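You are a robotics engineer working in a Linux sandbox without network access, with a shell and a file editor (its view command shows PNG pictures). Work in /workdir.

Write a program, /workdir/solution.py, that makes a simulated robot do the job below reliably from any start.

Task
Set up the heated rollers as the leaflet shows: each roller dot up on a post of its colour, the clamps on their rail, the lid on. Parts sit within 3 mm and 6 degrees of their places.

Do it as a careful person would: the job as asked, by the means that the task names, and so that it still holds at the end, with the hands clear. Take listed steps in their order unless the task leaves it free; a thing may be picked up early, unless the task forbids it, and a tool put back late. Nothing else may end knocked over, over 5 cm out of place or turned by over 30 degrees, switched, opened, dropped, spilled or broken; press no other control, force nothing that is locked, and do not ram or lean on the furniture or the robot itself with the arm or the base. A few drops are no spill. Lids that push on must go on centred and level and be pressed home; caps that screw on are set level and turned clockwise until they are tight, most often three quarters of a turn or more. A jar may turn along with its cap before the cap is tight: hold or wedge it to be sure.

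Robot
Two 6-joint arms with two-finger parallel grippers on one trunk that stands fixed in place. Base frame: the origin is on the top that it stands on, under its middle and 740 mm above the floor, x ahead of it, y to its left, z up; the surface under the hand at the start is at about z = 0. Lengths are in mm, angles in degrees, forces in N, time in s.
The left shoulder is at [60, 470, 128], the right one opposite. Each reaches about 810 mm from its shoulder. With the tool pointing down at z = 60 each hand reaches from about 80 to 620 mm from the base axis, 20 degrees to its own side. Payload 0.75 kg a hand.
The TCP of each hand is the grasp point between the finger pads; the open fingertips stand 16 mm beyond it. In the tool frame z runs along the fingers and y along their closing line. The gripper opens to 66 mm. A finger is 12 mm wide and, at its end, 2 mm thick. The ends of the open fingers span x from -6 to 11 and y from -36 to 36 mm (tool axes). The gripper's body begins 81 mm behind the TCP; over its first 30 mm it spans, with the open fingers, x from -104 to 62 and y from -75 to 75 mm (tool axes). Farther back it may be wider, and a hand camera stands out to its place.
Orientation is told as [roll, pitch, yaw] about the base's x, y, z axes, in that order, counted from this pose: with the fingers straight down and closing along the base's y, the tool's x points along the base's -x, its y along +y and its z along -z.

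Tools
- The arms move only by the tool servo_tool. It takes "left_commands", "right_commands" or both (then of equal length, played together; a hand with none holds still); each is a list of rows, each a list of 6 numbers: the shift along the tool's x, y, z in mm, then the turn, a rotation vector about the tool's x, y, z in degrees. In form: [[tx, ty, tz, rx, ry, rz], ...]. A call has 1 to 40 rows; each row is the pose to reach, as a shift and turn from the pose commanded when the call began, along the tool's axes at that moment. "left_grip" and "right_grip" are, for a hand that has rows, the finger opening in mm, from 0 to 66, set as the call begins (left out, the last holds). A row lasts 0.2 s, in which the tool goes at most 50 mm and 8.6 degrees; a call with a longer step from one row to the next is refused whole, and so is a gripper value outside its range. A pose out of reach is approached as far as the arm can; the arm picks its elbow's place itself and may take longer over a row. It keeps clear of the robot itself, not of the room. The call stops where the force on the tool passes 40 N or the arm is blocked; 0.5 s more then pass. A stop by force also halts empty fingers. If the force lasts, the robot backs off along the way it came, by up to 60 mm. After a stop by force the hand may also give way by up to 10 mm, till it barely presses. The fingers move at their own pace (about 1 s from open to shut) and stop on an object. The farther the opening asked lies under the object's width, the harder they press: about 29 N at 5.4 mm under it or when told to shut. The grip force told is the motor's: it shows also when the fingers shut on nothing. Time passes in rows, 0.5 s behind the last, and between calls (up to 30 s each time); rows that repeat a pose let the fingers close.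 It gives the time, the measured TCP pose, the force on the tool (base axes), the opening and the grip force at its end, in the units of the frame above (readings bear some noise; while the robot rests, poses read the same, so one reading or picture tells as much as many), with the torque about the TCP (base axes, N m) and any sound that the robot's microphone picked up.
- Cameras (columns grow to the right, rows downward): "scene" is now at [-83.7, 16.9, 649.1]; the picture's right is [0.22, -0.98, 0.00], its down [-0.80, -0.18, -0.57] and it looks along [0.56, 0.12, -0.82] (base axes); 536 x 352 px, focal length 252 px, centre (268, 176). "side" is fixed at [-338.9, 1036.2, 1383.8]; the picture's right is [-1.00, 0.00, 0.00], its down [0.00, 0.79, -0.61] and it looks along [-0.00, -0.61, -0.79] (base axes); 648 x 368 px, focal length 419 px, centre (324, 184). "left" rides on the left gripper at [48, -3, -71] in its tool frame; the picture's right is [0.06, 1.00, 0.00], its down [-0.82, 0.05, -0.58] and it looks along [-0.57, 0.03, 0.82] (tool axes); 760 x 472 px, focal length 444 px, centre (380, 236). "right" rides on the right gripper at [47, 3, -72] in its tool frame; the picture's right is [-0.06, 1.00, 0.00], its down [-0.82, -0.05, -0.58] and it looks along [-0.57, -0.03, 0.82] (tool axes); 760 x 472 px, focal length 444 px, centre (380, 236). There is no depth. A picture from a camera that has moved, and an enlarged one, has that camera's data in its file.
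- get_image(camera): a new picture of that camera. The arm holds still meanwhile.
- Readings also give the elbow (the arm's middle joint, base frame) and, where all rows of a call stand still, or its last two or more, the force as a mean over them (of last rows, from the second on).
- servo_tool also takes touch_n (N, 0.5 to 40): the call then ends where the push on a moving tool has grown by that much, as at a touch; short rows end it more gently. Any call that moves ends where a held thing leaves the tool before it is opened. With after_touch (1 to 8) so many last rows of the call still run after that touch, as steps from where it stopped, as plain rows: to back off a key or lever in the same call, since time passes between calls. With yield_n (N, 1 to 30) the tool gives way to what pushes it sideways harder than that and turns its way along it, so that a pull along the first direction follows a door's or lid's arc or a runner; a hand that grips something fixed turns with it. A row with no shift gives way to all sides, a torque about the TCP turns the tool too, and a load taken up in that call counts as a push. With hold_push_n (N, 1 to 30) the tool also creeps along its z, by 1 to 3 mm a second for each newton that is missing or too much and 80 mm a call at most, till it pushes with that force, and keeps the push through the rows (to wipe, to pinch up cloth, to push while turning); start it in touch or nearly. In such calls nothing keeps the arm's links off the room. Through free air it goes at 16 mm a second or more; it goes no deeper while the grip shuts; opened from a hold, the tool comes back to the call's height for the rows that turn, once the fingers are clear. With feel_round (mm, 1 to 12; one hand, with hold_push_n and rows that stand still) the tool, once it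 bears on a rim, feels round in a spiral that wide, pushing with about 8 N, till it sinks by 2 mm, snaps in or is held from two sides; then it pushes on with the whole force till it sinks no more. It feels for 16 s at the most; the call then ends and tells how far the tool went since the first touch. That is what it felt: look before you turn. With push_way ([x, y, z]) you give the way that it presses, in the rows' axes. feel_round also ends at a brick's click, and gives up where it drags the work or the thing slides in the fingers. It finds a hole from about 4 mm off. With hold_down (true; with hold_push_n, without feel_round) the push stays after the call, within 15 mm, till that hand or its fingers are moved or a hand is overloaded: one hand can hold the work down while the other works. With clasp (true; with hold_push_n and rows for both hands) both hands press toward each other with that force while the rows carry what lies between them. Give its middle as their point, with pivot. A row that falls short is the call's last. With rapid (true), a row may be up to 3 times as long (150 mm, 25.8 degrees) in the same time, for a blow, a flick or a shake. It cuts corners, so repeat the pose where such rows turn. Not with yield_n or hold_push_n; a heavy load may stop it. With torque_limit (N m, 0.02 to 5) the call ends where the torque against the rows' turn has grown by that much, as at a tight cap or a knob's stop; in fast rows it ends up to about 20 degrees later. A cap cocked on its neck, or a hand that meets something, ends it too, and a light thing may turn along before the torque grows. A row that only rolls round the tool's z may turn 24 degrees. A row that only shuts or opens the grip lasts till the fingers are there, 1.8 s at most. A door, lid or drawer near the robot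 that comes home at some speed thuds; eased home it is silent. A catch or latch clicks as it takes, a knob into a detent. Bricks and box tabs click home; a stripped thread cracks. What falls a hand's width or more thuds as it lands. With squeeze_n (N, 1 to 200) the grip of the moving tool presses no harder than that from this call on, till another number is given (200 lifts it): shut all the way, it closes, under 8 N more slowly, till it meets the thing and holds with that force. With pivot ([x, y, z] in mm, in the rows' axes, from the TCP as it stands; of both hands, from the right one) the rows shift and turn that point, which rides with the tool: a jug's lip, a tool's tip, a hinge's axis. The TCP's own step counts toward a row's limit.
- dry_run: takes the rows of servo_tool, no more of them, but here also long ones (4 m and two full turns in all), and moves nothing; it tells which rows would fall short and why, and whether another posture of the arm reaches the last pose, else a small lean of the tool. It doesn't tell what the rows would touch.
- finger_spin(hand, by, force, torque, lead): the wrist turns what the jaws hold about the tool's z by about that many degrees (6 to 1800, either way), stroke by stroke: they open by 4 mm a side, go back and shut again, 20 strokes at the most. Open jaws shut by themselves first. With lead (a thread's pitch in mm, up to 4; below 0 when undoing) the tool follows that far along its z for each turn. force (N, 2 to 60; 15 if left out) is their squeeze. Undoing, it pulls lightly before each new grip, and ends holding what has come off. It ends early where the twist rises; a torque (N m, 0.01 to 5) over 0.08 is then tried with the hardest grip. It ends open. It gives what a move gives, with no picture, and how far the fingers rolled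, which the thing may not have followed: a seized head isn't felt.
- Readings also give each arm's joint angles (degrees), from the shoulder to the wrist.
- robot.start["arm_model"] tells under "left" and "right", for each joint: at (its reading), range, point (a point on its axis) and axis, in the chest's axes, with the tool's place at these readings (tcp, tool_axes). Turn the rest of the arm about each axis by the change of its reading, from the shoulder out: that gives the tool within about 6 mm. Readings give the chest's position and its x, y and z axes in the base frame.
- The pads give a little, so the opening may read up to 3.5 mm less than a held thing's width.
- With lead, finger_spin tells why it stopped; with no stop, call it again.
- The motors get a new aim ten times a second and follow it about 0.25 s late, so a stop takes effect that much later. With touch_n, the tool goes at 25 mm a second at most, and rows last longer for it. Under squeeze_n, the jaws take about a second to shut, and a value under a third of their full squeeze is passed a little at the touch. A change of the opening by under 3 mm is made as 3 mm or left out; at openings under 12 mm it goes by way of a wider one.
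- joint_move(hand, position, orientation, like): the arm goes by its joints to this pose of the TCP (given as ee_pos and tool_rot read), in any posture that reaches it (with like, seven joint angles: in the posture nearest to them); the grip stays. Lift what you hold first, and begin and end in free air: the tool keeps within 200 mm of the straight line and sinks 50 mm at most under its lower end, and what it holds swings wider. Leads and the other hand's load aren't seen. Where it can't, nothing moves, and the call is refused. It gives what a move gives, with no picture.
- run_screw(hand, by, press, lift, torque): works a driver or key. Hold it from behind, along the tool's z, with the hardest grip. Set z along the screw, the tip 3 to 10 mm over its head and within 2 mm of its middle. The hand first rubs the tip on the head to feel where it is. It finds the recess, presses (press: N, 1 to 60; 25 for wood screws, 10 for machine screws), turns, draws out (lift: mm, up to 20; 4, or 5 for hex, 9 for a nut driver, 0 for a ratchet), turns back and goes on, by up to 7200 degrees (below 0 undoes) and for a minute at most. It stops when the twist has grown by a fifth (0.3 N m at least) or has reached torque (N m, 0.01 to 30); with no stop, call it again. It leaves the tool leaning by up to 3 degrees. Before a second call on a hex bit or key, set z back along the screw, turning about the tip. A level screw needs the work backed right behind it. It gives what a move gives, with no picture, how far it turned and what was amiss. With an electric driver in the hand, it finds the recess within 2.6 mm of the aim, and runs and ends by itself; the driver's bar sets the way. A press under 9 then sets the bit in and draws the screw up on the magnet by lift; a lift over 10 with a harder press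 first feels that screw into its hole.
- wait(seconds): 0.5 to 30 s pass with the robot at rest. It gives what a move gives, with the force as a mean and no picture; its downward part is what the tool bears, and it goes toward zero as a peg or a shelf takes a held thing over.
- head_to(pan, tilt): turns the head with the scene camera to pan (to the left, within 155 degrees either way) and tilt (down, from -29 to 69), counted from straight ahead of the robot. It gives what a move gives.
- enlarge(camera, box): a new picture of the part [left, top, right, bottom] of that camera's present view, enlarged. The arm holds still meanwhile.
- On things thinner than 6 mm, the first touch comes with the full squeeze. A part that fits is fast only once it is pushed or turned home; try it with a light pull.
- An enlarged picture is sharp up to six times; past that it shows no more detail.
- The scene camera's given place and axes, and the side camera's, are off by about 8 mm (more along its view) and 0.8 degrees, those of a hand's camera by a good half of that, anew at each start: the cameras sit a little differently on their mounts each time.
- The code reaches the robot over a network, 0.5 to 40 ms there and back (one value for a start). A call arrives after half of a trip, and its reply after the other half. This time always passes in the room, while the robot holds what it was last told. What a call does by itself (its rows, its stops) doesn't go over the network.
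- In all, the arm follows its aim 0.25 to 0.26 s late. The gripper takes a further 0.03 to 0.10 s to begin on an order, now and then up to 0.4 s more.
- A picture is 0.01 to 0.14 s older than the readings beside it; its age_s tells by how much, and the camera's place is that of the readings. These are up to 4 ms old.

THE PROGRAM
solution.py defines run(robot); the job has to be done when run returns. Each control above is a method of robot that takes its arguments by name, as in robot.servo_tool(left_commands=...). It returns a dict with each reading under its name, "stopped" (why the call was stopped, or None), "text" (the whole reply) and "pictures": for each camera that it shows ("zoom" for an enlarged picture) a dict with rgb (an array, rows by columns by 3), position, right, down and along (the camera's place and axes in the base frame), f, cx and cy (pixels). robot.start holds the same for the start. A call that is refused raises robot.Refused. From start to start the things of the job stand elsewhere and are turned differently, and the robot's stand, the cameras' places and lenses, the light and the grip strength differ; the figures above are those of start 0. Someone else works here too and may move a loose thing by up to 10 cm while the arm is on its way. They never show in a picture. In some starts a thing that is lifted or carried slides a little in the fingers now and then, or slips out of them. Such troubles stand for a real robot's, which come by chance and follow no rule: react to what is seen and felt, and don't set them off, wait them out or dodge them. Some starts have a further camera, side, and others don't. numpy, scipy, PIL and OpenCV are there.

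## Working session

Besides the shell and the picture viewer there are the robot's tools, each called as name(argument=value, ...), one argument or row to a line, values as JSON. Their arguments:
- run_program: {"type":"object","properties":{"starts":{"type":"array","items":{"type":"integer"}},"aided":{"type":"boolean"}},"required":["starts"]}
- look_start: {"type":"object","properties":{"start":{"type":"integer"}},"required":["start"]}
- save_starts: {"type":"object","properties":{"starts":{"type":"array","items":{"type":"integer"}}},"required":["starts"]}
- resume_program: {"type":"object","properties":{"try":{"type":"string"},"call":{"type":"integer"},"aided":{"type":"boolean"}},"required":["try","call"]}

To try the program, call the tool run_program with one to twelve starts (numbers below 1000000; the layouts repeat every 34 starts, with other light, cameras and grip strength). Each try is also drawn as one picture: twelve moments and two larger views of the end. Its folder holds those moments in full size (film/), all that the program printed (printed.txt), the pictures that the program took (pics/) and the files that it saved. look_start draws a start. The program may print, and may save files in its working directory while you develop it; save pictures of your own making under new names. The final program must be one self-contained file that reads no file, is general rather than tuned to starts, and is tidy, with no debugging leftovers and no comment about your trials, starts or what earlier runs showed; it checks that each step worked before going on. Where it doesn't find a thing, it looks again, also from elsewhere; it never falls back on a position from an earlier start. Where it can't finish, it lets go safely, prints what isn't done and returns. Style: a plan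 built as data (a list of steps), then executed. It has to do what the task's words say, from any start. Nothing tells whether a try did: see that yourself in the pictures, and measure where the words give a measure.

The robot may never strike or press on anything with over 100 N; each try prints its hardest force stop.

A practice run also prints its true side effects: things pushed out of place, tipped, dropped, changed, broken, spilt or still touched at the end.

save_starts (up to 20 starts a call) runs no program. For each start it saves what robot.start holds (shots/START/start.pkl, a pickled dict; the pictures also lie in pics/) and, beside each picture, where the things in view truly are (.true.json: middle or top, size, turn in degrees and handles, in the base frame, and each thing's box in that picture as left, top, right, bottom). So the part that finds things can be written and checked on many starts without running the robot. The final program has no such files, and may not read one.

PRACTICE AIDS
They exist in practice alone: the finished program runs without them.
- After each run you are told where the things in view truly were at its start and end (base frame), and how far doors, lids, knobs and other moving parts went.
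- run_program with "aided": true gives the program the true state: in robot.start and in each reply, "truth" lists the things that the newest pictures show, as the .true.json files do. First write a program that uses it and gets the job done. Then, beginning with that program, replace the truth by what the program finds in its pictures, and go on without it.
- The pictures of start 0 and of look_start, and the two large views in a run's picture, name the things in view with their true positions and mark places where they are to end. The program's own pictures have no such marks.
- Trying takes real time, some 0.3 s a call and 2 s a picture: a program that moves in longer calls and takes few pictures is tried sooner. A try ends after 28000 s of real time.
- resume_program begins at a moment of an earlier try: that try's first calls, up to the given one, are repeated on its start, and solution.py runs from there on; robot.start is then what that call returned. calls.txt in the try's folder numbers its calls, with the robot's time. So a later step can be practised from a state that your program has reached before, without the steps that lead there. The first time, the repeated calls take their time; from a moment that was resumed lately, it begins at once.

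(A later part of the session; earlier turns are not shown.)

```bash
cd /workdir/dev && for s in 3 13 4; do tac ../runs/018_start$s/trace.txt | sed '/grip 0/q' | tac | cut -c1-135 | grep -v "travel\|cover"; echo; done
```

```text
[34 59s]    grip 0 -> 13.5 24.3
[35 60s]    glide l z187 miss [ 1.5 -0.3 -4.2] rot [ 0.6  0.7 -0.5] F [-0.1  0.  -4.9]
[38 62s]   fit lid agree 103 d [-1.2  1.1  0.3] [ 0.  -0.7 -0.1] at [409.8 236.3 129.9]
[38 62s]  PUT ('lid', 0.0, 0.0) home [332.7 -35.5 145.5] lean 30
[39 66s] TROUBLE a lid part has slipped out of the fingers
[40 68s]    grip 12.0 -> 12.0 0.0

[31 54s]    grip 0 -> 13.7 23.8
[32 56s]    glide l z186 miss [-1.4  0.5 -1.7] rot [-0.3  0.2  0.1] F [-0.2  0.4 -5.1]
[35 57s]   fit lid agree 109 d [ 1.9 -0.3  0.4] [ 0.   0.4 -0.2] at [345.5 292.5 132.6]
[35 57s]  PUT ('lid', 0.0, 0.0) home [344.9 -48.2 144.2] lean 45
[37 64s]    glide l z166 miss [-0.3  1.7 -7. ] rot [ 0.7  0.5 -0.1] F [ 2.1 -9.7 -1.7]
[38 65s]    glide l z166 miss [ 0.8 -0.3  1.5] rot [-0.2  0.1  0.3] F [-0.1  0.5 -4.7]
[39 69s]    glide l z142 miss [-0.2 -0.9  3.8] rot [-0.3 -0.2 -0.2] F [-0.6 -6.8 -1. ]
[40 70s]    relax [344.8 -47.1 145.5] F [-0.3 -2.2 -2.4]
[41 71s]    grip 37.6 -> 37.5 0.0
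[42 73s]    glide l z196 miss [ 0.9 -1.2  1.6] rot [-0.3 -0.3 -0.3] F [-1.   3.7 -1.6]
[44 75s]   GAPES True [0.  0.  0.  0.  0.  1.  2.  3.  3.  2.  2.  3.  3.5 3.5 2. ] umin 0.11
[46 79s]   GAPES False [0. 0. 0. 0. 0. 0. 0. 0. 0. 0. 0. 0. 0. 0. 0.] umin 0.14

[8 5s]   fit lid agree 112 d [-0.6 -3.7  0. ] [ 0.   0.  -2.4] at [438.4 408.7  52.5]
[8 5s] SURVEY H [296.  145.5  20. ] missing {} scene [ 0.1 -3.1 -8.3  0.2  0.1 -0. ] [('clamp', array([ 348.3, -372. ,    2. ])), ('cla
[8 5s]  PICK ('lid', 0.0, 0.0) l at [438.4 408.7   0. ] lean 0 w 13.6
[10 10s]   look l marks 6 found 6 heater 6 res 0.2/0.4 jit [-0.   0.1 -0.  -0.   0.   0. ] H [298.5 139.7  19.6]
[12 14s]   look l marks 11 found 11 heater 11 res 0.1/0.3 jit [ 0.  0. -0.  0. -0. -0.] H [298.9 137.9  19.5]
[14 19s]   look l marks 12 found 12 heater 12 res 0.1/0.2 jit [ 0.   0.1  0.1  0.  -0.  -0.1] H [296.9 137.3  19.7]
[17 28s]   look l marks 8 found 8 heater 8 res 0.1/0.4 jit [-0.1  0.   0.1 -0.   0.   0.1] H [297.2 137.4  19.6]
[20 35s]   look l marks 8 found 0 heater 0 res 0.0/0.0 jit [0. 0. 0. 0. 0. 0.] H [297.2 137.4  19.6]
[23 43s]   look l marks 11 found 0 heater 0 res 0.0/0.0 jit [0. 0. 0. 0. 0. 0.] H [297.2 137.4  19.6]
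[25 47s]   look l marks 11 found 0 heater 0 res 0.0/0.0 jit [0. 0. 0. 0. 0. 0.] H [297.2 137.4  19.6]
[25 47s] TROUBLE the left camera does not make out the heater
```

```bash
cd /workdir && ls && wc -l src/* && ls dev && cat build.sh && cat dev/l1.py dev/lidx.py dev/dbg.py
```

```text
build.sh
dev
pics
runs
shots
solution.py
src
start0
trace.txt
  179 src/00_head.py
  364 src/10_vision.py
  142 src/20_model.py
  140 src/30_arm.py
  296 src/40_world.py
  269 src/50_plan.py
  430 src/60_job.py
 1820 total
a1.py
a10.py
a11.py
a12.py
a2.py
a3.py
a4.py
a5.py
a6.py
a7.py
a8.py
a9.py
c1.py
c2.py
cal.pkl
dbg.py
e1.py
e2.py
e3.py
e4.py
e5.py
e6.py
ed.py
f1.py
f2.py
f3.py
f4.py
f5.py
g.png
g1.png
g2.png
grid.py
heatviews.pkl
hv2.pkl
kin.py
l1.py
l2.py
lib0.py
lidv.pkl
lidx.py
m0.png
m1.png
m1.py
m2.py
m3.py
m4.py
m5.py
m6.py
mont.py
mount_004_start13.pkl
mount_004_start15.pkl
mount_004_start3.pkl
pnp_004_start13.pkl
pnp_004_start15.pkl
pnp_004_start3.pkl
probe.py
puts.py
r1.py
r2.py
r3.py
rec.py
s1.py
s2.py
sol.py
t1.py
t2.py
t3.py
t4.py
tab.py
u.py
v.py
w1.py
w2.py
x1.py
#!/bin/bash
cd /workdir; cat src/[0-9]*.py > dev/sol.py; cat dev/sol.py "$@" > solution.py
from v import *
def im(r,n):
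    v=r.view(n); a=np.clip(v.rgb*1.25,0,255).astype(np.uint8); a=cv2.resize(a,(608,378),interpolation=cv2.INTER_AREA); cv2.putText(a,str(n),(5,20),0,.6,(255,255,0),2); return a
if __name__=='__main__':
    ims=[]
    for spec in sys.argv[1:]:
        name,ns=spec.split(':'); r=Run(name); ims+=[im(r,int(n)) for n in ns.split(',')]
    while len(ims)%3: ims.append(ims[0]*0)
    save('g',grid(ims,3))

def _lidtest(self):
    place=PLACES[-1]
    self.pick(place)
    arm=next(a for a in self.world.arms if a.held)
    self.put_lid(arm,place)
    print('LID',self.world.filled(place))
Job.lidtest=_lidtest
PLAN=[('survey',),('lidtest',)]
TRIES=1


# ======== development wrapper
import pickle, time, sys, traceback, os
np.set_printoptions(precision=1, suppress=True, linewidth=200)
LOG = open('trace.txt', 'w')
class Rec:
    def __init__(s, robot): s.r=robot; s.start=robot.start; s.Refused=robot.Refused; s.log=[]; s.n=0; s.last=robot.start
    def __getattr__(s,n):
        def f(**k):
            r=getattr(s.r,n)(**k); s.n+=1
            if 'time_s' in r: s.last=r
            s.log.append((n,k,dict(r,pictures={c:{a:b for a,b in p.items() if a!='rgb'} for c,p in r.get('pictures',{}).items()})))
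            if 'sound' in r.get('text','').lower() or 'heard' in r.get('text','').lower(): say('SOUND',[l for l in r['text'].split('\n') if 'ound' in l or 'heard' in l])
            return r
        return f
REC=None; FITS=[]
def say(*a): print('[%d %.0fs]'%(REC.n,REC.last['time_s']),*a,file=LOG,flush=True)
def hook(owner,name,after=None,before=None):
    old=getattr(owner,name) if owner else globals()[name]
    def new(*a,**k):
        if before: before(*a,**k)
        r=old(*a,**k)
        if after: after(r,*a,**k)
        return r
    if owner: setattr(owner,name,new)
    else: globals()[name]=new
def lean(T): return float(angle_between(T[:3,2],-UP))
hook(Arm,'glide',lambda r,a,*p,**k: say('   glide',a.name[0],'z%.0f'%p[-1][2,3],'miss',a.miss(p[-1]),'rot',turn_of(a.tool()@inv(p[-1]))/DEG,'F',np.array(REC.last[a.name+'_force'])))
hook(Arm,'grip',lambda r,a,o: say('   grip',o,'->',a.opening,REC.last[a.name+'_grasp_force']))
hook(Job,'travel',lambda r,j,a,g: say('  travel',a.name[0],g[:3,3],'lean %.0f'%lean(g),'q',np.round(a.q/DEG),'miss',a.miss(g)))
def _look(r,w,a):
    v,found,marks=r
    e=[np.linalg.norm(v.project(w.landmark(o))-m.pixel) for o,m in found.items()] or [0]
    say('  look',a.name[0],'marks',len(marks),'found',len(found),'heater',len(set(found)&set(w.landmarks(True))),'res %.1f/%.1f'%(np.median(e),max(e)),'jit',w.belief['jitter'],'H',w.belief['heater'])
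hook(World,'look',_look)
def _fit(r,views,kind,T,frame,sigma,reaches=None):
    d=inv(frame)@r[0]@inv(T)@frame
    say('  fit',kind,'agree',r[1],'d',d[:3,3],turn_of(d)/DEG,'at',apply(r[0],MIDDLES[kind]))
    FITS.append((REC.n,kind,T,r[0],[(v.camera,v.f,v.centre,v.size) for v in views]))
hook(None,'fit_shape',_fit)
hook(Planner,'choose_pick',lambda r,p,place,*a: say(' PICK',place,r[1].name[0],'at',p.world.where(r[0])[:3,3],'lean %.0f'%lean(r[3]),'w',r[2].width))
hook(Planner,'choose_put',lambda r,p,arm,place: say(' PUT',place,'home' if r[0] else 'table',r[1][:3,3],'lean %.0f'%lean(r[1])))
hook(World,'survey',lambda r,w,*a,**k: say('SURVEY H',w.belief['heater'],'missing',{k:w.missing(k) for k in SHAPES if w.missing(k)},'scene',w.belief['scene'],[(t.kind,t.T[:3,3]) for t in w.things if t not in w.belief and not t.place]))
_init=Trouble.__init__
def _tr(s,*a): say('TROUBLE',*a); _init(s,*a)
Trouble.__init__=_tr
hook(None,'cover',lambda r,v,kind,*a: say('   cover %.2f'%r))
def _g(r,view,joint):
    rgb = view.sample(view.project(joint[:, None] + np.arange(-8, 8, 0.5)[:, None] * UP)); seen = rgb.max(-1).min(1) > 3
    pale = ((chroma(rgb)[0] < 0.13) & (rgb.max(-1) > 40)).sum(1) / 2
    say('  GAPES',r,np.where(seen,pale,-1)[::2],'umin %.2f'%np.median(chroma(rgb)[0][seen].min(1)))
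    FITS.append((REC.n,'joint',joint,None,[(view.camera,)]))
hook(None,'gapes',_g)
hook(Arm,'relax',lambda r,a: say('   relax',a.tool()[:3,3],'F',np.array(REC.last[a.name+'_force'])))
_att=Job.attempt
def _attempt(j,action):
    def act():
        try: action()
        except Trouble: raise
        except Exception: traceback.print_exc(file=LOG); raise
    return _att(j,act)
Job.attempt=_attempt
_print=print
def print(*a,**k):
    if 'file' in k: return _print(*a,**k)
    _print('[%d]'%REC.n,*[str(x).replace('Trouble: ','')[:110] for x in a])
_run=run
def run(robot):
    global REC
    REC=Rec(robot); t0=time.time()
    try: _run(REC)
    except Exception: traceback.print_exc(file=LOG); print('EXC',traceback.format_exc()[-120:])
    print('calls',REC.n,'sim %.0f real %.0f'%(REC.last['time_s'],time.time()-t0))
    pickle.dump((REC.log,FITS),open('log.pkl','wb')); LOG.close()
```

```bash
cd /workdir && cat src/00_head.py src/10_vision.py
```

```text
"""Set up the heated rollers: purple, pink and teal rollers on their posts, the clamps on the rail, the lid on.

The scene camera finds the things.  The hand cameras calibrate the soft arms on the coloured rings and red
dots, and measure each part against its place just before it goes in.  Lengths are in mm; poses are 4 x 4
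matrices in the base frame.
"""
import itertools
from dataclasses import dataclass, replace
from functools import partial

import cv2
import numpy as np
from scipy.optimize import least_squares
from scipy.spatial.transform import Rotation

DEG = np.pi / 180
UP = np.array([0., 0., 1.])


class Trouble(Exception):
    """A step didn't work; a new look and another try may help."""


# ---------------------------------------------------------------- geometry

def about(axis, angle):
    """The rotation about a coordinate axis; like the helpers below, it takes whole arrays too."""
    R = np.zeros(np.shape(angle) + (3, 3))
    i, j = (axis + 1) % 3, (axis + 2) % 3
    R[..., axis, axis] = 1
    R[..., i, i] = R[..., j, j] = np.cos(angle)
    R[..., j, i], R[..., i, j] = np.sin(angle), -np.sin(angle)
    return R


rx, ry, rz = (partial(about, axis) for axis in range(3))


def turn(vector):
    return cv2.Rodrigues(np.array(vector, float))[0]


def turn_of(T):
    return Rotation.from_matrix(T[..., :3, :3]).as_rotvec()


def pose(position=(0, 0, 0), R=np.eye(3)):
    T = np.zeros(np.broadcast_shapes(np.shape(position)[:-1], R.shape[:-2]) + (4, 4))
    T[..., :3, :3], T[..., :3, 3], T[..., 3, 3] = R, position, 1
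    return T


def flat(x, y, yaw, z=0.):
    return pose((x, y, z), rz(yaw))


def inv(T):
    back = np.swapaxes(T[..., :3, :3], -1, -2)
    return pose(-(back @ T[..., :3, 3:])[..., 0], back)


def apply(T, points):
    points = np.asarray(points, float)
    if points.ndim == 1:
        return T[..., :3, :3] @ points + T[..., :3, 3]
    return points @ np.swapaxes(T[..., :3, :3], -1, -2) + T[..., None, :3, 3]


def nudge(T, by):
    """T shifted by by[:3] and turned about its own origin by by[3:] degrees, in the outer frame's axes."""
    return pose(T[:3, 3] + by[:3], turn(np.asarray(by[3:]) * DEG) @ T[:3, :3])


def shifted(T, by):
    return pose(T[..., :3, 3] + by, T[..., :3, :3])


def between(A, B, part):
    """The pose that part of the way from A to B."""
    return nudge(A, part * np.r_[B[:3, 3] - A[:3, 3], turn_of(B @ inv(A)) / DEG])


def heading(vector):
    return np.arctan2(vector[..., 1], vector[..., 0])


def wrap(angle, period=2 * np.pi):
    return (angle + period / 2) % period - period / 2


def unit(v):
    return v / np.maximum(np.linalg.norm(v, axis=-1, keepdims=True), 1e-9)


def angle_between(a, b):
    return np.arccos(np.clip((unit(a) * unit(b)).sum(-1), -1, 1)) / DEG


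def circle(radius, z=0., count=32):
    a = np.arange(count) * 2 * np.pi / count
    return np.c_[radius * np.cos(a), radius * np.sin(a), np.full(count, z)]


def corners(xs, ys, zs):
    return np.array(list(itertools.product(xs, ys, zs)), float)


def column(T, radius, low, high):
    """A cylinder along the z of T as a solid, which is a box with round corners: (middle, half size, radius)."""
    return T @ pose((low + high) / 2 * UP), (radius, radius, (high - low) / 2), radius


# ---------------------------------------------------------------- the things

ROLLER_RADIUS = {'purple': 16.5, 'pink': 13.5, 'teal': 10.5}
ROLLER_HEIGHT = 62.
DOT_RADIUS, HALO_RADIUS = 2.95, 4.8
RING_RADIUS = {'purple': 12.5, 'pink': 10.6, 'teal': 8.5}
POST_RADIUS = {'purple': 9., 'pink': 7., 'teal': 5.}
HEATER_HALF = (143., 74.)
LEDGE_Z, DECK_Z, RAIL_Z, POST_Z = 40., 48.2, 66., 94.
FLOOR_Z = 2.  # between the table and the tray's floor
CLAMP_HEIGHT, ARCH_HEIGHT, ARCH_RADIUS = 37.8, 26.9, 14.75
LID_HALF, LID_HEIGHT = (143., 73.), 77.
BAR_HALF, BAR_Z = (40., 6.8, 6.), 99.

# Places on the heater: the kind of part and its x, y in the heater's frame.
POSTS = ([('purple', -106 + 53. * i, 43.) for i in range(4)]
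         + [('pink', -106 + 53. * i, 1.) for i in range(4)]
         + [('teal', -110.05 + 41.75 * i, -38.9) for i in range(5)])
BAYS = [('clamp', 109., -46.5 + 31 * i) for i in range(4)]
PLACES = POSTS + BAYS + [('lid', 0., 0.)]


def roller_shape(radius):
    """The slim body between its two rims; the dot stands a little proud of the upper one."""
    return [np.r_[circle(radius - less, low, 48), circle(radius - less, high, 48)]
            for less, low, high in ((0.05, 0., 3.), (0.62, 3., 58.3), (0.05, 58.3, ROLLER_HEIGHT - 0.7))]


def clamp_shape():
    """The arch in straight pieces, open along y, and the fin on top."""
    a = np.linspace(0, np.pi, 9)
    outer, inner = [np.r_[[[r, 0]], np.c_[r * np.cos(a), ARCH_HEIGHT - ARCH_RADIUS + r * np.sin(a)], [[-r, 0]]]
                    for r in (ARCH_RADIUS, ARCH_RADIUS - 1.8)]
    pieces = [np.array([(x, y, z) for x, z in np.r_[outer[i:i + 2], inner[i:i + 2]] for y in (-12.85, 12.85)])
              for i in range(len(outer) - 1)]
    return pieces + [corners((-1.5, 1.5), (-9.9, 9.9), (ARCH_HEIGHT - 1, CLAMP_HEIGHT))]


def finger_shape(opening, side):
    """Points on the edges of one tapering finger, in the tool frame."""
    levels = np.array([16.5, 6, -5, -15, -26, -43, -60])
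    far, near, thick = (np.interp(-levels, (-16.5, 26, 60), size) for size in ((-1.7, -9, -28), (8.1, 19, 28), (3.2, 17, 28)))
    return np.concatenate([np.c_[x, side * (opening / 2 + y), levels] for x in (far, near) for y in (0 * thick, thick)])


def lid_shape():
    return [corners(*[(-half, half) for half in LID_HALF], (0, LID_HEIGHT)),
            corners(*[(-half, half) for half in BAR_HALF]) + BAR_Z * UP]


SHAPES = {'clamp': clamp_shape(), 'lid': lid_shape(), **{kind: roller_shape(r) for kind, r in ROLLER_RADIUS.items()}}
MIDDLES = {kind: np.concatenate(shape)[:, 2].max() / 2 * UP for kind, shape in SHAPES.items()}
END_OVER_END = pose(ROLLER_HEIGHT * UP, ry(np.pi))


def rests(kind):
    """The ways in which a thing can rest on a level top, its middle over the origin; the first is upright."""
    if kind == 'lid':
        turns = [np.eye(3)]
    elif kind == 'clamp':
        turns = [np.eye(3), rx(90 * DEG), ry(122 * DEG)]
    else:
        turns = [np.eye(3), ry(90 * DEG), ry(180 * DEG)]
    poses = [pose(-R @ MIDDLES[kind], R) for R in turns]
    return [shifted(T, -apply(T, np.concatenate(SHAPES[kind]))[:, 2].min() * UP) for T in poses]


# ---------------------------------------------------------------- pictures

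# Colours as (log red/green, log blue/green) in a picture that is balanced on the table's wood.
WOOD = np.array([1.13, 1., 0.8])
TINTS = {'purple': (0.26, 0.48), 'pink': (0.45, 0.15), 'teal': (-0.75, -0.03), 'red': (1., 0.),
         'clamp': (0.2, -1.1)}


def chroma(rgb):
    light = np.log(rgb + 4)
    return light[..., 0] - light[..., 1], light[..., 2] - light[..., 1]


def share(rgb, colour):
    """How much each pixel looks like that colour, from 0 to 1."""
    u, v = chroma(rgb)
    if colour == 'lid':
        return np.clip((u + v + 0.02) / 0.1, 0, 1) * np.clip((u - 0.07) / 0.06, 0, 1) * (rgb.max(-1) > 35)
    tu, tv = TINTS[colour]
    size = np.hypot(tu, tv)
    along, across = (u * tu + v * tv) / size, np.abs(u * tv - v * tu) / size
    return (np.clip((along / size - 0.35) / 0.35, 0, 1) * np.clip((0.14 + 0.3 * along - across) / 0.08, 0, 1)
            * (rgb.max(-1) > 22))


def camera_pose(picture):
    """The pose that the robot gives for a picture's camera."""
    left, _, right = np.linalg.svd(np.c_[picture['right'], picture['down'], picture['along']])
    return pose(picture['position'], left @ right)


class View:
    """A colour-balanced picture with the pose of its camera."""

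    def __init__(self, picture, camera, gain=1.):
        self.rgb = np.maximum(picture['rgb'] * gain, 0).astype(np.float32)
        self.camera = camera
        self.f, self.centre = picture['f'], np.array([picture['cx'], picture['cy']])
        self.size = np.array(self.rgb.shape[1::-1])

    def project(self, points, camera=None):
        camera = self.camera if camera is None else camera
        local = (np.asarray(points, float) - camera[:3, 3]) @ camera[:3, :3]
        return self.f * local[..., :2] / np.maximum(local[..., 2:], 1) + self.centre

    def rays(self, pixels):
        local = (np.asarray(pixels, float) - self.centre) / self.f
        return np.concatenate([local, np.ones_like(local[..., :1])], -1) @ self.camera[:3, :3].T

    def on_level(self, pixels, z):
        rays = self.rays(pixels)
        return self.camera[:3, 3] + rays * (z - self.camera[2, 3]) / np.minimum(rays[..., 2:], -1e-3)

    def scale(self, point):
        """Pixels per mm at that point."""
        return self.f / max((point - self.camera[:3, 3]) @ self.camera[:3, 2], 1)

    def shows(self, pixels, margin=0):
        return ((pixels > margin) & (pixels < self.size - margin)).all(-1)

    def sample(self, pixels):
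        """The colours at a two-dimensional array of pixels; black outside the picture."""
        at = np.clip(pixels - 0.5, -9, 9999).astype(np.float32)
        return cv2.remap(self.rgb, at[..., 0], at[..., 1], cv2.INTER_LINEAR)

    def crop(self, point, half, size=None):
        """The view of what lies within half of a point, scaled to that many pixels across if a size is given."""
        span = max(8, int(2 * half * self.scale(point)))
        corner = np.round(self.project(point) - span / 2)
        rgb = cv2.warpAffine(self.rgb, np.c_[np.eye(2), -corner], (span, span))
        zoom = min(size or span, span) / span
        cx, cy = (self.centre - corner) * zoom
        rgb = cv2.resize(rgb, (round(span * zoom),) * 2, interpolation=cv2.INTER_AREA)
        return View(dict(rgb=rgb, f=self.f * zoom, cx=cx, cy=cy), self.camera)

    def black_out(self, zone):
        """Make the robot's dark parts within a zone pure black, like all that lies outside the picture."""
        smooth = cv2.GaussianBlur(self.rgb, (0, 0), 1)
        dark = zone & (smooth.max(-1) < 60) & (sum(share(smooth, colour) for colour in TINTS) < 0.8)
        self.rgb[cv2.dilate(dark.astype(np.uint8), np.ones((3, 3), np.uint8)) > 0] = 0

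    def mask(self, colour):
        return (share(cv2.GaussianBlur(self.rgb, (0, 0), 0.8), colour) > 0.5).astype(np.uint8)

    def silhouette(self, shape, T, grow=0):
        out = np.zeros(self.rgb.shape[:2], np.uint8)
        for piece in shape:
            at = np.clip(self.project(apply(T, piece)) - 0.5, -4000, 4000)
            cv2.fillConvexPoly(out, cv2.convexHull(np.round(at * 8).astype(np.int32)), 1, shift=3)
        return cv2.dilate(out, np.ones((2 * grow + 1,) * 2, np.uint8)) if grow else out


def white_balance(picture):
    """The gains that give the table's wood its usual colour and brightness."""
    view = View(picture, camera_pose(picture))
    rgb = view.rgb[::3, ::3]
    spot = view.on_level(np.stack(np.meshgrid(np.arange(rgb.shape[1]), np.arange(rgb.shape[0])), -1) * 3, 0)
    bright = rgb.sum(-1) > 0.45 * np.percentile(rgb.sum(-1), 90)
    table = rgb[bright & (spot[..., 0] > 40) & (spot[..., 0] < 600) & (np.abs(spot[..., 1]) < 540)]
    yellow = (table[:, 0] + table[:, 1] + 4) / (table[:, 2] + 2)
    return WOOD * 125 / np.median(table[yellow >= np.median(yellow)], 0)


def scene_picture(robot, area, zoom=4):
    """The scene camera's picture, scaled up, with enlargements pasted in where it shows these points."""
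    whole = robot.get_image(camera='scene')['pictures']['scene']
    view = View(whole, camera_pose(whole))
    rgb = cv2.resize(view.rgb, None, fx=zoom, fy=zoom, interpolation=cv2.INTER_CUBIC)
    tile, pixels = view.size // zoom, view.project(area)
    counts = np.minimum(np.ceil(np.ptp(pixels, axis=0) / tile - 0.15), zoom).astype(int)
    first = np.clip((pixels.min(0) + pixels.max(0) - counts * tile) // 2, 0, view.size - counts * tile).astype(int)
    for index in np.ndindex(*counts):
        (left, top), (right, bottom) = first + index * tile, first + index * tile + tile
        part = robot.enlarge(camera='scene', box=[int(v) for v in (left, top, right, bottom)])['pictures']['zoom']['rgb']
        patch = rgb[top * zoom:bottom * zoom, left * zoom:right * zoom]
        patch[:] = cv2.resize(part, patch.shape[1::-1]) * patch.mean((0, 1)) / part.mean((0, 1))
    return dict(whole, rgb=rgb, **{key: whole[key] * zoom for key in ('f', 'cx', 'cy')})


def find_edges(view, pixels, normals, colour, reach):
    """How far along each normal the colour ends, in pixels; NaN where it doesn't, or where a finger hides it."""
    steps = np.arange(-reach - 3, reach + 3.1, 0.5)
    spots = pixels[:, None] + steps[None, :, None] * normals[:, None]
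    profile = view.sample(spots)
    inside = share(profile, colour)
    drop = (inside[:, :-10] + inside[:, 2:-8] - inside[:, 8:-2] - inside[:, 10:]) / 2
    first = (drop - 0.25 * np.abs(steps[5:-5]) / reach).argmax(1)
    rows = np.arange(len(pixels))
    good = drop[rows, first] > 0.5
    first = first + 1
    for _ in range(3):
        window = profile[rows[:, None], first[:, None] + np.arange(9)]
        contrast = window[:, 0] - window[:, 8]
        mix = ((window[:, 1:8] - window[:, 8:]) * contrast[:, None]).sum(-1) / ((contrast ** 2).sum(-1)[:, None] + 1)
        found = steps[first] + (np.clip(mix, -0.2, 1.2).sum(1) + 0.5) / 2
        first = np.clip(np.round((found - steps[0]) * 2).astype(int) - 4, 0, len(steps) - 9)
    good &= view.shows(pixels + found[:, None] * normals, 3) & (np.linalg.norm(contrast, axis=1) > 12)
    past = view.sample(pixels[:, None] + (found[:, None, None] + np.arange(1, 5)[:, None]) * normals[:, None])
    return np.where(good & (past.max(-1).min(1) > 3), found, np.nan)


def rim(view, points):
    """The pixels of a closed convex curve, with their outward normals."""
    pixels = view.project(points)
    along = unit(np.roll(pixels, -1, 0) - np.roll(pixels, 1, 0))
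    normals = np.c_[along[:, 1], -along[:, 0]]
    return pixels, normals * np.sign((normals * (pixels - pixels.mean(0))).sum())


def outline(view, shape, T, spacing=4.):
    """Points of a shape of convex pieces that lie on its outline, with their outward normals in the picture."""
    points, normals, hulls = [], [], []
    for piece in shape:
        pixels = np.clip(view.project(apply(T, piece)), -9999, 9999)
        order = cv2.convexHull(pixels.astype(np.float32), returnPoints=False).ravel()
        hull, solid = pixels[order], piece[order]
        edges = np.roll(hull, -1, 0) - hull
        outward = unit(np.c_[edges[:, 1], -edges[:, 0]])
        outward *= np.sign((outward * (hull - hull.mean(0))).sum())
        run = np.r_[0, np.cumsum(np.linalg.norm(edges, axis=1))]
        at = np.arange(spacing / 2, run[-1], max(spacing, run[-1] / 400))
        k = np.searchsorted(run, at) - 1
        part = ((at - run[k]) / (run[k + 1] - run[k]))[:, None]
        points.append(solid[k] + part * (np.roll(solid, -1, 0)[k] - solid[k]))
        normals.append(outward[k])
        hulls.append((outward, (outward * hull).sum(1)))
    points, normals = np.concatenate(points), np.concatenate(normals)
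    pixels = view.project(apply(T, points))
    keep = view.shows(pixels, 3)
    for outward, limit in hulls if len(hulls) > 1 else ():
        for beyond in (0.3, 1, 4):
            keep &= ((pixels + beyond * normals) @ outward.T > limit).any(1)
    return points[keep], normals[keep]


@dataclass
class Mark:
    """A ring round a post or the dot on a roller, seen at that pixel."""
    ring: bool
    colour: str
    pixel: np.ndarray
    radius: float = 0.


def find_dots(view):
    """The red dots that show whole in their white halo, with the colour of the roller round them."""
    smooth = cv2.GaussianBlur(view.rgb, (0, 0), 0.7)
    green = np.log(smooth[..., 1] + 5)
    red = np.log(smooth[..., 0] + 5) - green
    kernel = np.ones((45, 45), np.uint8)
    blobs = ((cv2.morphologyEx(green, cv2.MORPH_BLACKHAT, kernel) > 0.4) & (red > 0.4)
             & (smooth[..., 0] > 1.45 * smooth[..., 2]))
    count, labels, stats, _ = cv2.connectedComponentsWithStats(blobs.astype(np.uint8), connectivity=4)
    around = circle(1, count=24)[:, :2]
    marks = []
    for i in range(1, count):
        x, y, w, h, area = stats[i]
        if not 6 <= area < 1800 or area < 0.45 * w * h or not view.shows(np.array([[x, y], [x + w, y + h]]), 4).all():
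            continue
        box = np.s_[y - 2:y + h + 2, x - 2:x + w + 2]
        near = cv2.dilate((labels[box] == i).astype(np.uint8), np.ones((3, 3), np.uint8)) > 0
        patch = smooth[box][..., 1]
        dark, light = np.percentile(patch[near], [5, 97])
        moments = cv2.moments((np.clip((light - patch) / (light - dark + 1) * 1.5 - 0.25, 0, 1) * near).astype(np.float32))
        pixel = np.array([moments['m10'], moments['m01']]) / moments['m00'] + [x - 1.5, y - 1.5]
        spread, axes = np.linalg.eigh(np.array([[moments['mu20'], moments['mu11']],
                                                [moments['mu11'], moments['mu02']]]) / moments['m00'])
        if spread[0] < 0.08 * spread[1]:
            continue
        radii = np.sqrt(spread / np.sqrt(spread.prod()) * moments['m00'] / np.pi)
        halo, face = view.sample(pixel + np.array([1.42, 2.55])[:, None, None] * ((around * radii) @ axes.T))
        pale = halo[:, 1]
        if pale.min() < max(0.6 * np.median(pale), 1.25 * dark) or np.median(chroma(halo)[0]) > 0.33:
            continue
        votes = {colour: share(face, colour).mean() for colour in ROLLER_RADIUS}
        marks.append(Mark(False, max(votes, key=votes.get) if max(votes.values()) > 0.4 else '', pixel, radii[1]))
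    return marks


def ring_centre(view, colour, centre):
    """The pixel of the middle of the ring that lies near that point, or None if too little of it shows."""
    scale = view.scale(centre)
    pixels, normals = rim(view, centre + circle(RING_RADIUS[colour], count=40))
    middle = view.project(centre)
    model = np.c_[normals, ((pixels - middle) * normals).sum(1)]
    fit = np.zeros(3)
    for reach in (max(3, round(2.5 * scale)), 2):
        seen = model @ fit + find_edges(view, pixels + (model @ fit)[:, None] * normals, normals, colour, reach)
        good = ~np.isnan(seen)
        if good.sum() < 15:
            return None
        rows, seen, weight = model[good], seen[good], np.ones(good.sum())
        for _ in range(6):
            fit = np.linalg.solve(rows.T @ (rows * weight[:, None]) + np.diag([1e-3, 1e-3, 150]), rows.T @ (seen * weight))
            weight = 1 / (1 + ((rows @ fit - seen) / 0.4) ** 2)
    if (weight > 0.4).sum() < 15 or abs(fit[2]) > 0.15:
        return None
    return middle + fit[:2]


def find_rings(view, around, half):
    """The rings within a square of the deck's level, found in a picture of that level from above."""
    steps = np.arange(-half, half + 0.5)
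    grid = np.stack([*np.meshgrid(around[0] + steps, around[1] + steps), np.full((len(steps),) * 2, DECK_Z)], -1)
    above = view.sample(view.project(grid))
    coloured = np.clip(np.hypot(*chroma(above)) / 0.2 - 1, 0, 1).astype(np.float32)
    distance = np.hypot(*np.mgrid[-17:18, -17:18])
    marks = []
    for colour, radius in RING_RADIUS.items():
        band = (distance > radius - 3.5) & (distance <= radius)
        core, deck = distance < radius - 4.5, (distance > radius + 1.5) & (distance < radius + 4.5)
        score = (cv2.filter2D(share(above, colour).astype(np.float32), -1, band / band.sum() - deck / deck.sum())
                 - cv2.filter2D(coloured, -1, core / core.sum()))
        for row, column in np.argwhere((score > 0.2) & (score >= cv2.dilate(score, np.ones((21, 21), np.uint8)))):
            pixel = ring_centre(view, colour, grid[row, column])
            if pixel is not None and all(np.linalg.norm(pixel - m.pixel) > 4 for m in marks):
                marks.append(Mark(True, colour, pixel))
    return marks


def shape_edges(view, kind, T, reach):
    """Points of a thing's model at T, each with the pixel of the edge that is seen for it and the edge's normal."""
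    points, normals = outline(view, SHAPES[kind], T)
    curves = [(points, normals, kind, reach)]
    top = apply(T, ROLLER_HEIGHT * UP)
    if kind in ROLLER_RADIUS and angle_between(T[:3, 2], view.camera[:3, 3] - top) < 72 and view.scale(top) > 2:
        for radius, colour, sign in ((DOT_RADIUS, 'red', 1), (HALO_RADIUS, kind, -1)):
            curve = circle(radius, ROLLER_HEIGHT, 60)
            curves.append((curve, sign * rim(view, apply(T, curve))[1], colour, min(reach, view.scale(top))))
    found = []
    for points, normals, colour, span in curves:
        if len(points):
            pixels = view.project(apply(T, points))
            along = find_edges(view, pixels, normals, colour, round(span))
            found.append(np.c_[points, pixels + along[:, None] * normals, normals][~np.isnan(along)])
    return np.concatenate(found) if found else np.zeros((0, 7))


def fit_shape(views, kind, T, frame, sigma, reaches=(14, 7, 3)):
    """The pose near T at which a thing's edges match the pictures, and how many edge points agree with it.

    sigma tells how far the pose may leave T: along the frame's axes in mm, about them in degrees.
    A seventh unknown takes up how much all edges seem to lie outward or inward.
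    """
    x, agree, local = np.zeros(7), 0, inv(frame) @ T

    def placed(x):
        return frame @ nudge(np.eye(4), x[:6] * sigma) @ local

    for reach in reaches:
        edges = [shape_edges(view, kind, placed(x), reach) for view in views]
        if sum(map(len, edges)) < 12:
            return T, 0

        def misses(x):
            at = placed(x)
            return 0.25 * x[6] + np.concatenate([((view.project(apply(at, e[:, :3])) - e[:, 3:5]) * e[:, 5:]).sum(1)
                                                 for view, e in zip(views, edges)])

        tolerance = max(0.7, reach / 5)
        for _ in range(6):
            miss = misses(x)
            slope = np.stack([(misses(x + 0.01 * step) - miss) / 0.01 for step in np.eye(7)], 1)
            weighted = slope.T / (tolerance ** 2 + miss ** 2) / 2
            x = x - np.linalg.solve(weighted @ slope + np.eye(7), weighted @ miss + x)
        agree = int((np.abs(misses(x)) < 1.5).sum())
    return placed(x), agree


def stands_at(view, mark, top):
    """Whether a dot lies on the top of a roller that stands with its top at that height."""
    centre = view.on_level(mark.pixel, top)
    face = circle(ROLLER_RADIUS[mark.colour] - 2.5)
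    wall = face[face @ (view.camera[:3, 3] - centre) > 0] - 16 * UP
    return (0.65 < mark.radius / view.scale(centre) / DOT_RADIUS < 1.4
            and all(share(view.sample(view.project(centre + points)[None]), mark.colour).mean() > 0.6
                    for points in (face, wall)))


def evidence(view, kind, point, others):
    """A small view round a point, and in it 1 where a kind's colour shows, -1 where not, 0 where it may be hidden.

    others are the shapes and poses of things that may hide it.
    """
    crop = view.crop(point, 0.85 * np.linalg.norm(np.ptp(np.concatenate(SHAPES[kind]), axis=0)), 100)
    hidden = crop.rgb.max(-1) < 4
    for shape, T in others:
        hidden |= crop.silhouette(shape, T, 1) > 0
    return crop, np.where(hidden, 0, 2. * crop.mask(kind) - 1).astype(np.float32)


def cover(view, kind, T, others=()):
    """How much of what could be seen of a thing at T has its colour; 1 if nothing of it could."""
    crop, score = evidence(view, kind, apply(T, MIDDLES[kind]), others)
    inside = score[crop.silhouette(SHAPES[kind], T) > 0]
    return ((inside > 0).sum() + 12) / ((inside != 0).sum() + 12)


def recognise(view, kind, point, floor, others):
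    """The resting pose near a point in which a thing covers its colour best, and how well, up to 1."""
    crop, score = evidence(view, kind, point, others)
    score, pixel = np.pad(score, 22), crop.project(point)
    best, best_fit = None, -np.inf
    for rest in rests(kind):
        height = floor + apply(rest, MIDDLES[kind])[2]
        middle = crop.on_level(pixel, height)
        for yaw in np.arange(0, 360, 4 if kind == 'lid' else 12) * DEG:
            T = flat(*middle[:2], yaw, floor) @ rest
            covered = crop.silhouette(SHAPES[kind], T).astype(np.float32)
            _, fit, _, at = cv2.minMaxLoc(cv2.matchTemplate(score, covered, cv2.TM_CCORR))
            if fit > best_fit + 0.5:
                best_fit = fit
                best = shifted(T, crop.on_level(pixel + at - 22, height) - middle), fit / max(covered.sum(), 1)
    return best


def gapes(view, joint):
    """Whether a pale strip shows along a good part of the joint between the heater's pink body and the lid."""
    rgb = view.sample(view.project(joint[:, None] + np.arange(-8, 8, 0.5)[:, None] * UP))
    seen = rgb.max(-1).min(1) > 3
    pale = ((chroma(rgb)[0] < 0.13) & (rgb.max(-1) > 40)).sum(1) / 2
    if seen.sum() < len(joint) / 3:
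        raise Trouble('the rim of the lid is not to be seen')
    return (pale[seen] > 2).mean() > 0.25
```

```bash
cd /workdir && cat src/20_model.py src/30_arm.py
```

```text
# ---------------------------------------------------------------- the arms' geometry and its errors

UPPER_ARM, ELBOW_OFFSET, FOREARM, HAND = 300., 60., 300., 199.8
TOOL_AT_ZERO = np.array([[0., 0, 1], [0, 1, 0], [-1, 0, 0]])
TOOL_DOWN = np.diag([-1., 1., -1.])

# What is unknown about an arm: joint offsets, flex under its weight, the seat of its base, the camera's mount.
ARM_SIGMA = np.r_[1, 1, 1.5, 2.5, 2.5, 2.5, 0.1, 0.1, 3, 3, 2, 0.3, 0.3, 0.3, 5, 5, 6, 0.6, 0.6, 0.6]
JITTER_SIGMA = (0.45, 0.45, 0.45, 0.12, 0.12, 0.22)
SCENE_SIGMA = (8, 8, 10, 0.9, 0.9, 0.9)


def tool_pose(position, yaw, lean=0.):
    """The tool pointing down with its camera looking toward yaw, its fingers leaning that way by lean."""
    return pose(position, rz(yaw) @ ry(-lean) @ TOOL_DOWN)


def weight_torques(q):
    """Roughly the arm's weight about each joint, in N m."""
    _, lift, fold, roll, pitch, _ = np.moveaxis(q, -1, 0)
    slope = lift + fold - np.pi / 2
    elbow = 3.5 * np.cos(slope) + 0.66 * (np.cos(slope) * np.cos(pitch) - np.sin(slope) * np.sin(pitch) * np.cos(roll))
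    torques = np.zeros(np.shape(q))
    torques[..., 1], torques[..., 2] = elbow + 5.7 * np.sin(lift + 0.2), elbow
    return torques


class Chain:
    """One arm's kinematics, as drawn and with its errors."""

    def __init__(self, shoulder):
        self.shoulder = np.array(shoulder, float)

    def forward(self, q):
        waist, lift, fold, roll, pitch, spin = np.moveaxis(q, -1, 0)
        elbow = self.shoulder + rz(waist) @ ry(lift) @ [ELBOW_OFFSET, 0, UPPER_ARM]
        forearm = rz(waist) @ ry(lift + fold - np.pi / 2)
        R = forearm @ rx(roll) @ ry(pitch) @ rx(spin) @ TOOL_AT_ZERO
        return pose(elbow + FOREARM * forearm[..., 0] + HAND * R[..., 2], R)

    def inverse(self, T):
        """The joint angles with the elbow up; the arm is stretched out if T is beyond its reach."""
        w = T[..., :3, 3] - HAND * T[..., :3, 2] - self.shoulder
        upper, bend = np.hypot(UPPER_ARM, ELBOW_OFFSET), np.arctan2(ELBOW_OFFSET, UPPER_ARM)
        span = np.clip(np.linalg.norm(w, axis=-1), 20., upper + FOREARM - 1e-3)
        waist = heading(w)
        lift = (angle_between(w, UP) * DEG - bend
                - np.arccos((upper ** 2 + span ** 2 - FOREARM ** 2) / (2 * upper * span)))
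        fold = np.pi + bend - np.arccos((upper ** 2 + FOREARM ** 2 - span ** 2) / (2 * upper * FOREARM))
        N = ry(np.pi / 2 - lift - fold) @ rz(-waist) @ T[..., :3, :3] @ TOOL_AT_ZERO.T
        return np.stack([waist, lift, fold, np.arctan2(N[..., 1, 0], -N[..., 2, 0]),
                         np.arccos(np.clip(N[..., 0, 0], -1, 1)), np.arctan2(N[..., 0, 1], N[..., 0, 2])], -1)

    @staticmethod
    def offsets(q, errors):
        return (errors[:6] + np.r_[0, errors[6:8], 0, 0, 0] * (weight_torques(q) - [0, 6, 3.5, 0, 0, 0])) * DEG

    def seat(self, errors):
        return nudge(pose(self.shoulder), errors[8:14]) @ pose(-self.shoulder)

    def true_pose(self, q, errors):
        """Where the tool truly is when the joints read q."""
        return self.seat(errors) @ self.forward(q + self.offsets(q, errors))

    def reading_for(self, T, errors):
        """What the joints read when the tool truly is at T."""
        q = self.inverse(inv(self.seat(errors)) @ T)
        return q - self.offsets(q - self.offsets(q, errors), errors)


class Belief:
    """A joint Gaussian over named vectors, corrected by an iterated Kalman step that discounts outliers."""

    def __init__(self):
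        self.mean, self.cov, self.slots = np.zeros(0), np.zeros((0, 0)), {}

    def __getitem__(self, name):
        return self.mean[self.slots[name]]

    def __contains__(self, name):
        return name in self.slots

    def drop(self, name):
        keep = np.delete(np.arange(len(self.mean)), self.slots.pop(name, []))
        self.mean, self.cov = self.mean[keep], self.cov[np.ix_(keep, keep)]
        self.slots = {other: np.searchsorted(keep, slot) for other, slot in self.slots.items()}

    def put(self, name, mean, sigma):
        self.drop(name)
        self.slots[name] = len(self.mean) + np.arange(len(mean))
        self.mean, self.cov = np.r_[self.mean, mean], np.pad(self.cov, (0, len(mean)))
        self.loosen(name, sigma)

    def loosen(self, name, sigma):
        self.cov[self.slots[name], self.slots[name]] += np.square(sigma)

    def solve(self, names, misses):
        """The corrected mean and covariance; misses gives, from a dict of values, one row in sigmas per sighting."""
        slots = np.concatenate([self.slots[name] for name in names])
        cuts = np.cumsum([len(self.slots[name]) for name in names])[:-1]

        def at(x):
            return misses(dict(zip(names, np.split(x, cuts))))

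        prior, mean = self.mean[slots], self.mean
        for step in range(8):
            x = mean[slots]
            miss = at(x)
            if step in (0, 1, 2, 4):
                slope = np.stack([(at(x + 1e-3 * e) - miss).ravel() / 1e-3 for e in np.eye(len(x))], 1)
            noise = np.repeat(1 + (step > 1) * (miss ** 2).sum(1) / 6, miss.shape[1])
            cross = self.cov[:, slots] @ slope.T
            gain = np.linalg.solve(slope @ cross[slots] + np.diag(noise), cross.T).T
            mean = self.mean - gain @ (miss.ravel() + slope @ (prior - x))
        cov = self.cov - gain @ cross.T
        return mean, (cov + cov.T) / 2


def match_points(seen, known, alike, gate, tolerance):
    """Pairs (seen, known) of plane points that agree after one small shift and turn.

    Points are complex numbers; seen[i, j] is mark i on the level of known point j.
    """
    apart = np.where(alike, np.abs(seen - known), np.inf)
    best, best_score = [], 0
    for i, j in np.argwhere(apart < gate):
        moved = known + seen[i, j] - known[j]
        for slack in (2, 1.4, 1):
            gap = np.where(alike, np.abs(seen - moved), np.inf)
            rows = np.flatnonzero(gap.min(1) < slack * tolerance)
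            columns = gap[rows].argmin(1)
            if len(rows) >= 3:
                a, b = known[columns], seen[rows, columns]
                spin = np.vdot(a - a.mean(), b - b.mean()) / (np.vdot(a - a.mean(), a - a.mean()) + 1e-9)
                if abs(spin - 1) < 0.2:
                    moved = b.mean() + spin * (known - a.mean())
        score = (1 - (gap[rows, columns] / tolerance) ** 2 / 2).sum() - apart[i, j] / gate
        if score > best_score:
            best, best_score = list(zip(rows, columns)), score
    return best


# ---------------------------------------------------------------- moving an arm

PLAY = np.array([0.27, 0.28, 0.3, 0.05, 0.12, 0.23]) * DEG  # how far each joint trails its command unloaded,
PLAY_PER_NM = 0.045 * DEG                                   # how that grows with the weight it bears,
SAG_PER_NM = 0.155 * DEG                                    # and how far it yields to that weight
ROW_SHIFT, ROW_TURN = 36., 6.5
CALIBRATION_VIEWS = 5


def play(q):
    return PLAY + PLAY_PER_NM * weight_torques(q)


def rows_for(step):
    """How many rows a step of the tool takes at full pace."""
    return np.maximum(np.linalg.norm(step[..., :3, 3], axis=-1) / ROW_SHIFT,
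                      np.linalg.norm(turn_of(step), axis=-1) / DEG / ROW_TURN)


class Arm:
    """One arm.  Poses are true ones, as far as the belief knows the arm's errors; q are the joints' readings."""

    def __init__(self, robot, name, belief):
        self.robot, self.name, self.belief = robot, name, belief
        self.side = 1 if name == 'left' else -1
        model = robot.start['arm_model'][name]
        self.chain = Chain(np.add(robot.start['chest position'], model['point'][1]))
        self.limits = np.delete(model['range'], 2, axis=0) * DEG
        self.keep_out = [column(flat(*self.chain.shoulder[:2], 0), 119, 0, 87)]  # the robot bars its hand from here
        self.slack, self.views, self.held, self.shut = np.zeros(6), [], None, False
        self.note(robot.start)
        picture = robot.start['pictures'][name]
        self.mount = inv(self.chain.forward(self.q)) @ camera_pose(picture)
        self.lens, self.gain = View(picture, self.mount), white_balance(picture)
        belief.put(name, np.zeros(len(ARM_SIGMA)), ARM_SIGMA)

    def note(self, reply):
        R = Rotation.from_euler('xyz', reply[f'{self.name}_tool_rot'], degrees=True).as_matrix()
        self.q = self.chain.inverse(pose(reply[f'{self.name}_ee_pos'], R @ TOOL_DOWN))
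        self.opening = reply[f'{self.name}_gripper_width']

    def picture(self):
        picture = self.robot.get_image(camera=self.name)['pictures'][self.name]
        self.q = self.chain.inverse(camera_pose(picture) @ inv(self.mount))
        return picture

    def tool(self, q=None):
        return self.chain.true_pose(self.q if q is None else q, self.belief[self.name])

    def camera(self, errors):
        return self.chain.true_pose(self.q, errors) @ nudge(self.mount, errors[14:])

    def joints(self, T):
        return self.chain.reading_for(T, self.belief[self.name])

    def command(self, q, slack):
        return self.chain.forward(q + slack - SAG_PER_NM * weight_torques(q))

    def servo(self, rows, **options):
        try:
            reply = self.robot.servo_tool(**{f'{self.name}_commands': np.round(rows, 3).tolist()}, **options)
        except self.robot.Refused as refusal:
            raise Trouble(f'a move was refused ({refusal})') from refusal
        self.note(reply)
        if self.held and self.opening < self.held.grasp.least_opening():
            kind, self.held, self.slack = self.held.kind, None, np.zeros(6)
            raise Trouble(f'a {kind} part has slipped out of the fingers')
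        if reply['stopped'] or 'out of reach' in reply['text']:
            self.slack = np.zeros(6)
            raise Trouble(f'the {self.name} arm was stopped ({reply["stopped"] or "out of reach"})')

    def follow(self, path, pace=1., bold=1., free=True):
        """Go along a dense path of joint readings, leading each joint by its play.

        bold is the share of the play by which a joint is led when it turns round; free tells that the
        tool ends in free air, where each joint that has come a long way trails by just its play.
        """
        poses = self.chain.forward(path)
        run = np.r_[0, np.cumsum(rows_for(inv(poses[:-1]) @ poses[1:]) / pace + 1e-9)]
        count = int(run[-1]) + 2
        speed = np.minimum(np.minimum(np.arange(count), np.arange(count)[::-1]) + 1, 2.)
        at = np.cumsum(speed) / speed.sum() * run[-1]
        stops = np.stack([np.interp(at, run, joint) for joint in path.T], 1)

        slack, commands, travelled = self.slack, [self.command(self.q, self.slack)], np.zeros(6)
        for last, stop in zip(np.r_[[self.q], stops], stops):
            step = stop - last
            travelled = np.where(step * travelled < 0, 0, travelled) + step
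            way = np.sign(travelled) * (np.abs(travelled) > 0.03 * DEG)
            slack = np.where(way != 0, way * np.maximum(way * slack, bold * play(stop)), slack)
            last, aim = commands[-1], self.command(stop, slack)
            count = int(rows_for(inv(last) @ aim) / 1.2) + 1
            commands += [between(last, aim, part / count) for part in range(1, count + 1)]
        commands = np.array(commands + commands[-1:])

        while len(commands) > 1:
            rows = inv(commands[0]) @ commands[1:41]
            rows = np.c_[rows[:, :3, 3], turn_of(rows) / DEG]
            rows = rows[np.maximum.accumulate(np.linalg.norm(rows[:, 3:], axis=1)) < 130]
            self.servo(rows)
            commands = commands[len(rows):]
        self.slack = np.where(free & (np.abs(travelled) > 2 * DEG), np.sign(travelled) * play(self.q),
                              slack + path[-1] - self.q)

    def glide(self, *poses, pace=0.5, **options):
        """Take the tool in straight lines through these poses."""
        poses = (self.tool(),) + poses
        path = self.joints(np.array([between(A, B, part) for A, B in zip(poses, poses[1:])
                                     for part in np.linspace(0, 1, 13)[1:]]))
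        self.follow(np.r_[[self.q], path], pace, **options)

    def miss(self, T, point=(0, 0, 0)):
        """How far a point that rides on the tool is from where the pose T would have it."""
        return apply(self.tool(), point) - apply(T, point)

    def settle(self, T, across, along, point=(0, 0, 0), tries=3):
        """Correct the tool's pose until that point is within across of the plumb line and within along of its height."""
        for _ in range(tries):
            x, y, z = self.miss(T, point)
            if np.hypot(x, y) < across and abs(z) < along:
                return
            self.glide(T, pace=0.3, bold=0.75, free=False)

    def lower(self, by):
        """Go straight down from where the tool is, without pulling it sideways."""
        self.glide(shifted(self.tool(), -by * UP), pace=0.3, bold=0.75, free=False)

    def relax(self):
        """Bring the command back to where the tool is, so that it stops pushing."""
        step = inv(self.command(self.q, self.slack)) @ self.command(self.q, 0)
        self.slack = np.zeros(6)
        self.servo(np.outer((0.5, 1, 1), np.r_[step[:3, 3], turn_of(step) / DEG]))

    def grip(self, opening):
        self.shut = opening == 0
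        self.servo(np.zeros((1, 6)), **{f'{self.name}_grip': float(min(opening, 66))})

    def open(self, opening):
        if self.shut or abs(self.opening - opening) > 3:
            self.grip(opening)
```

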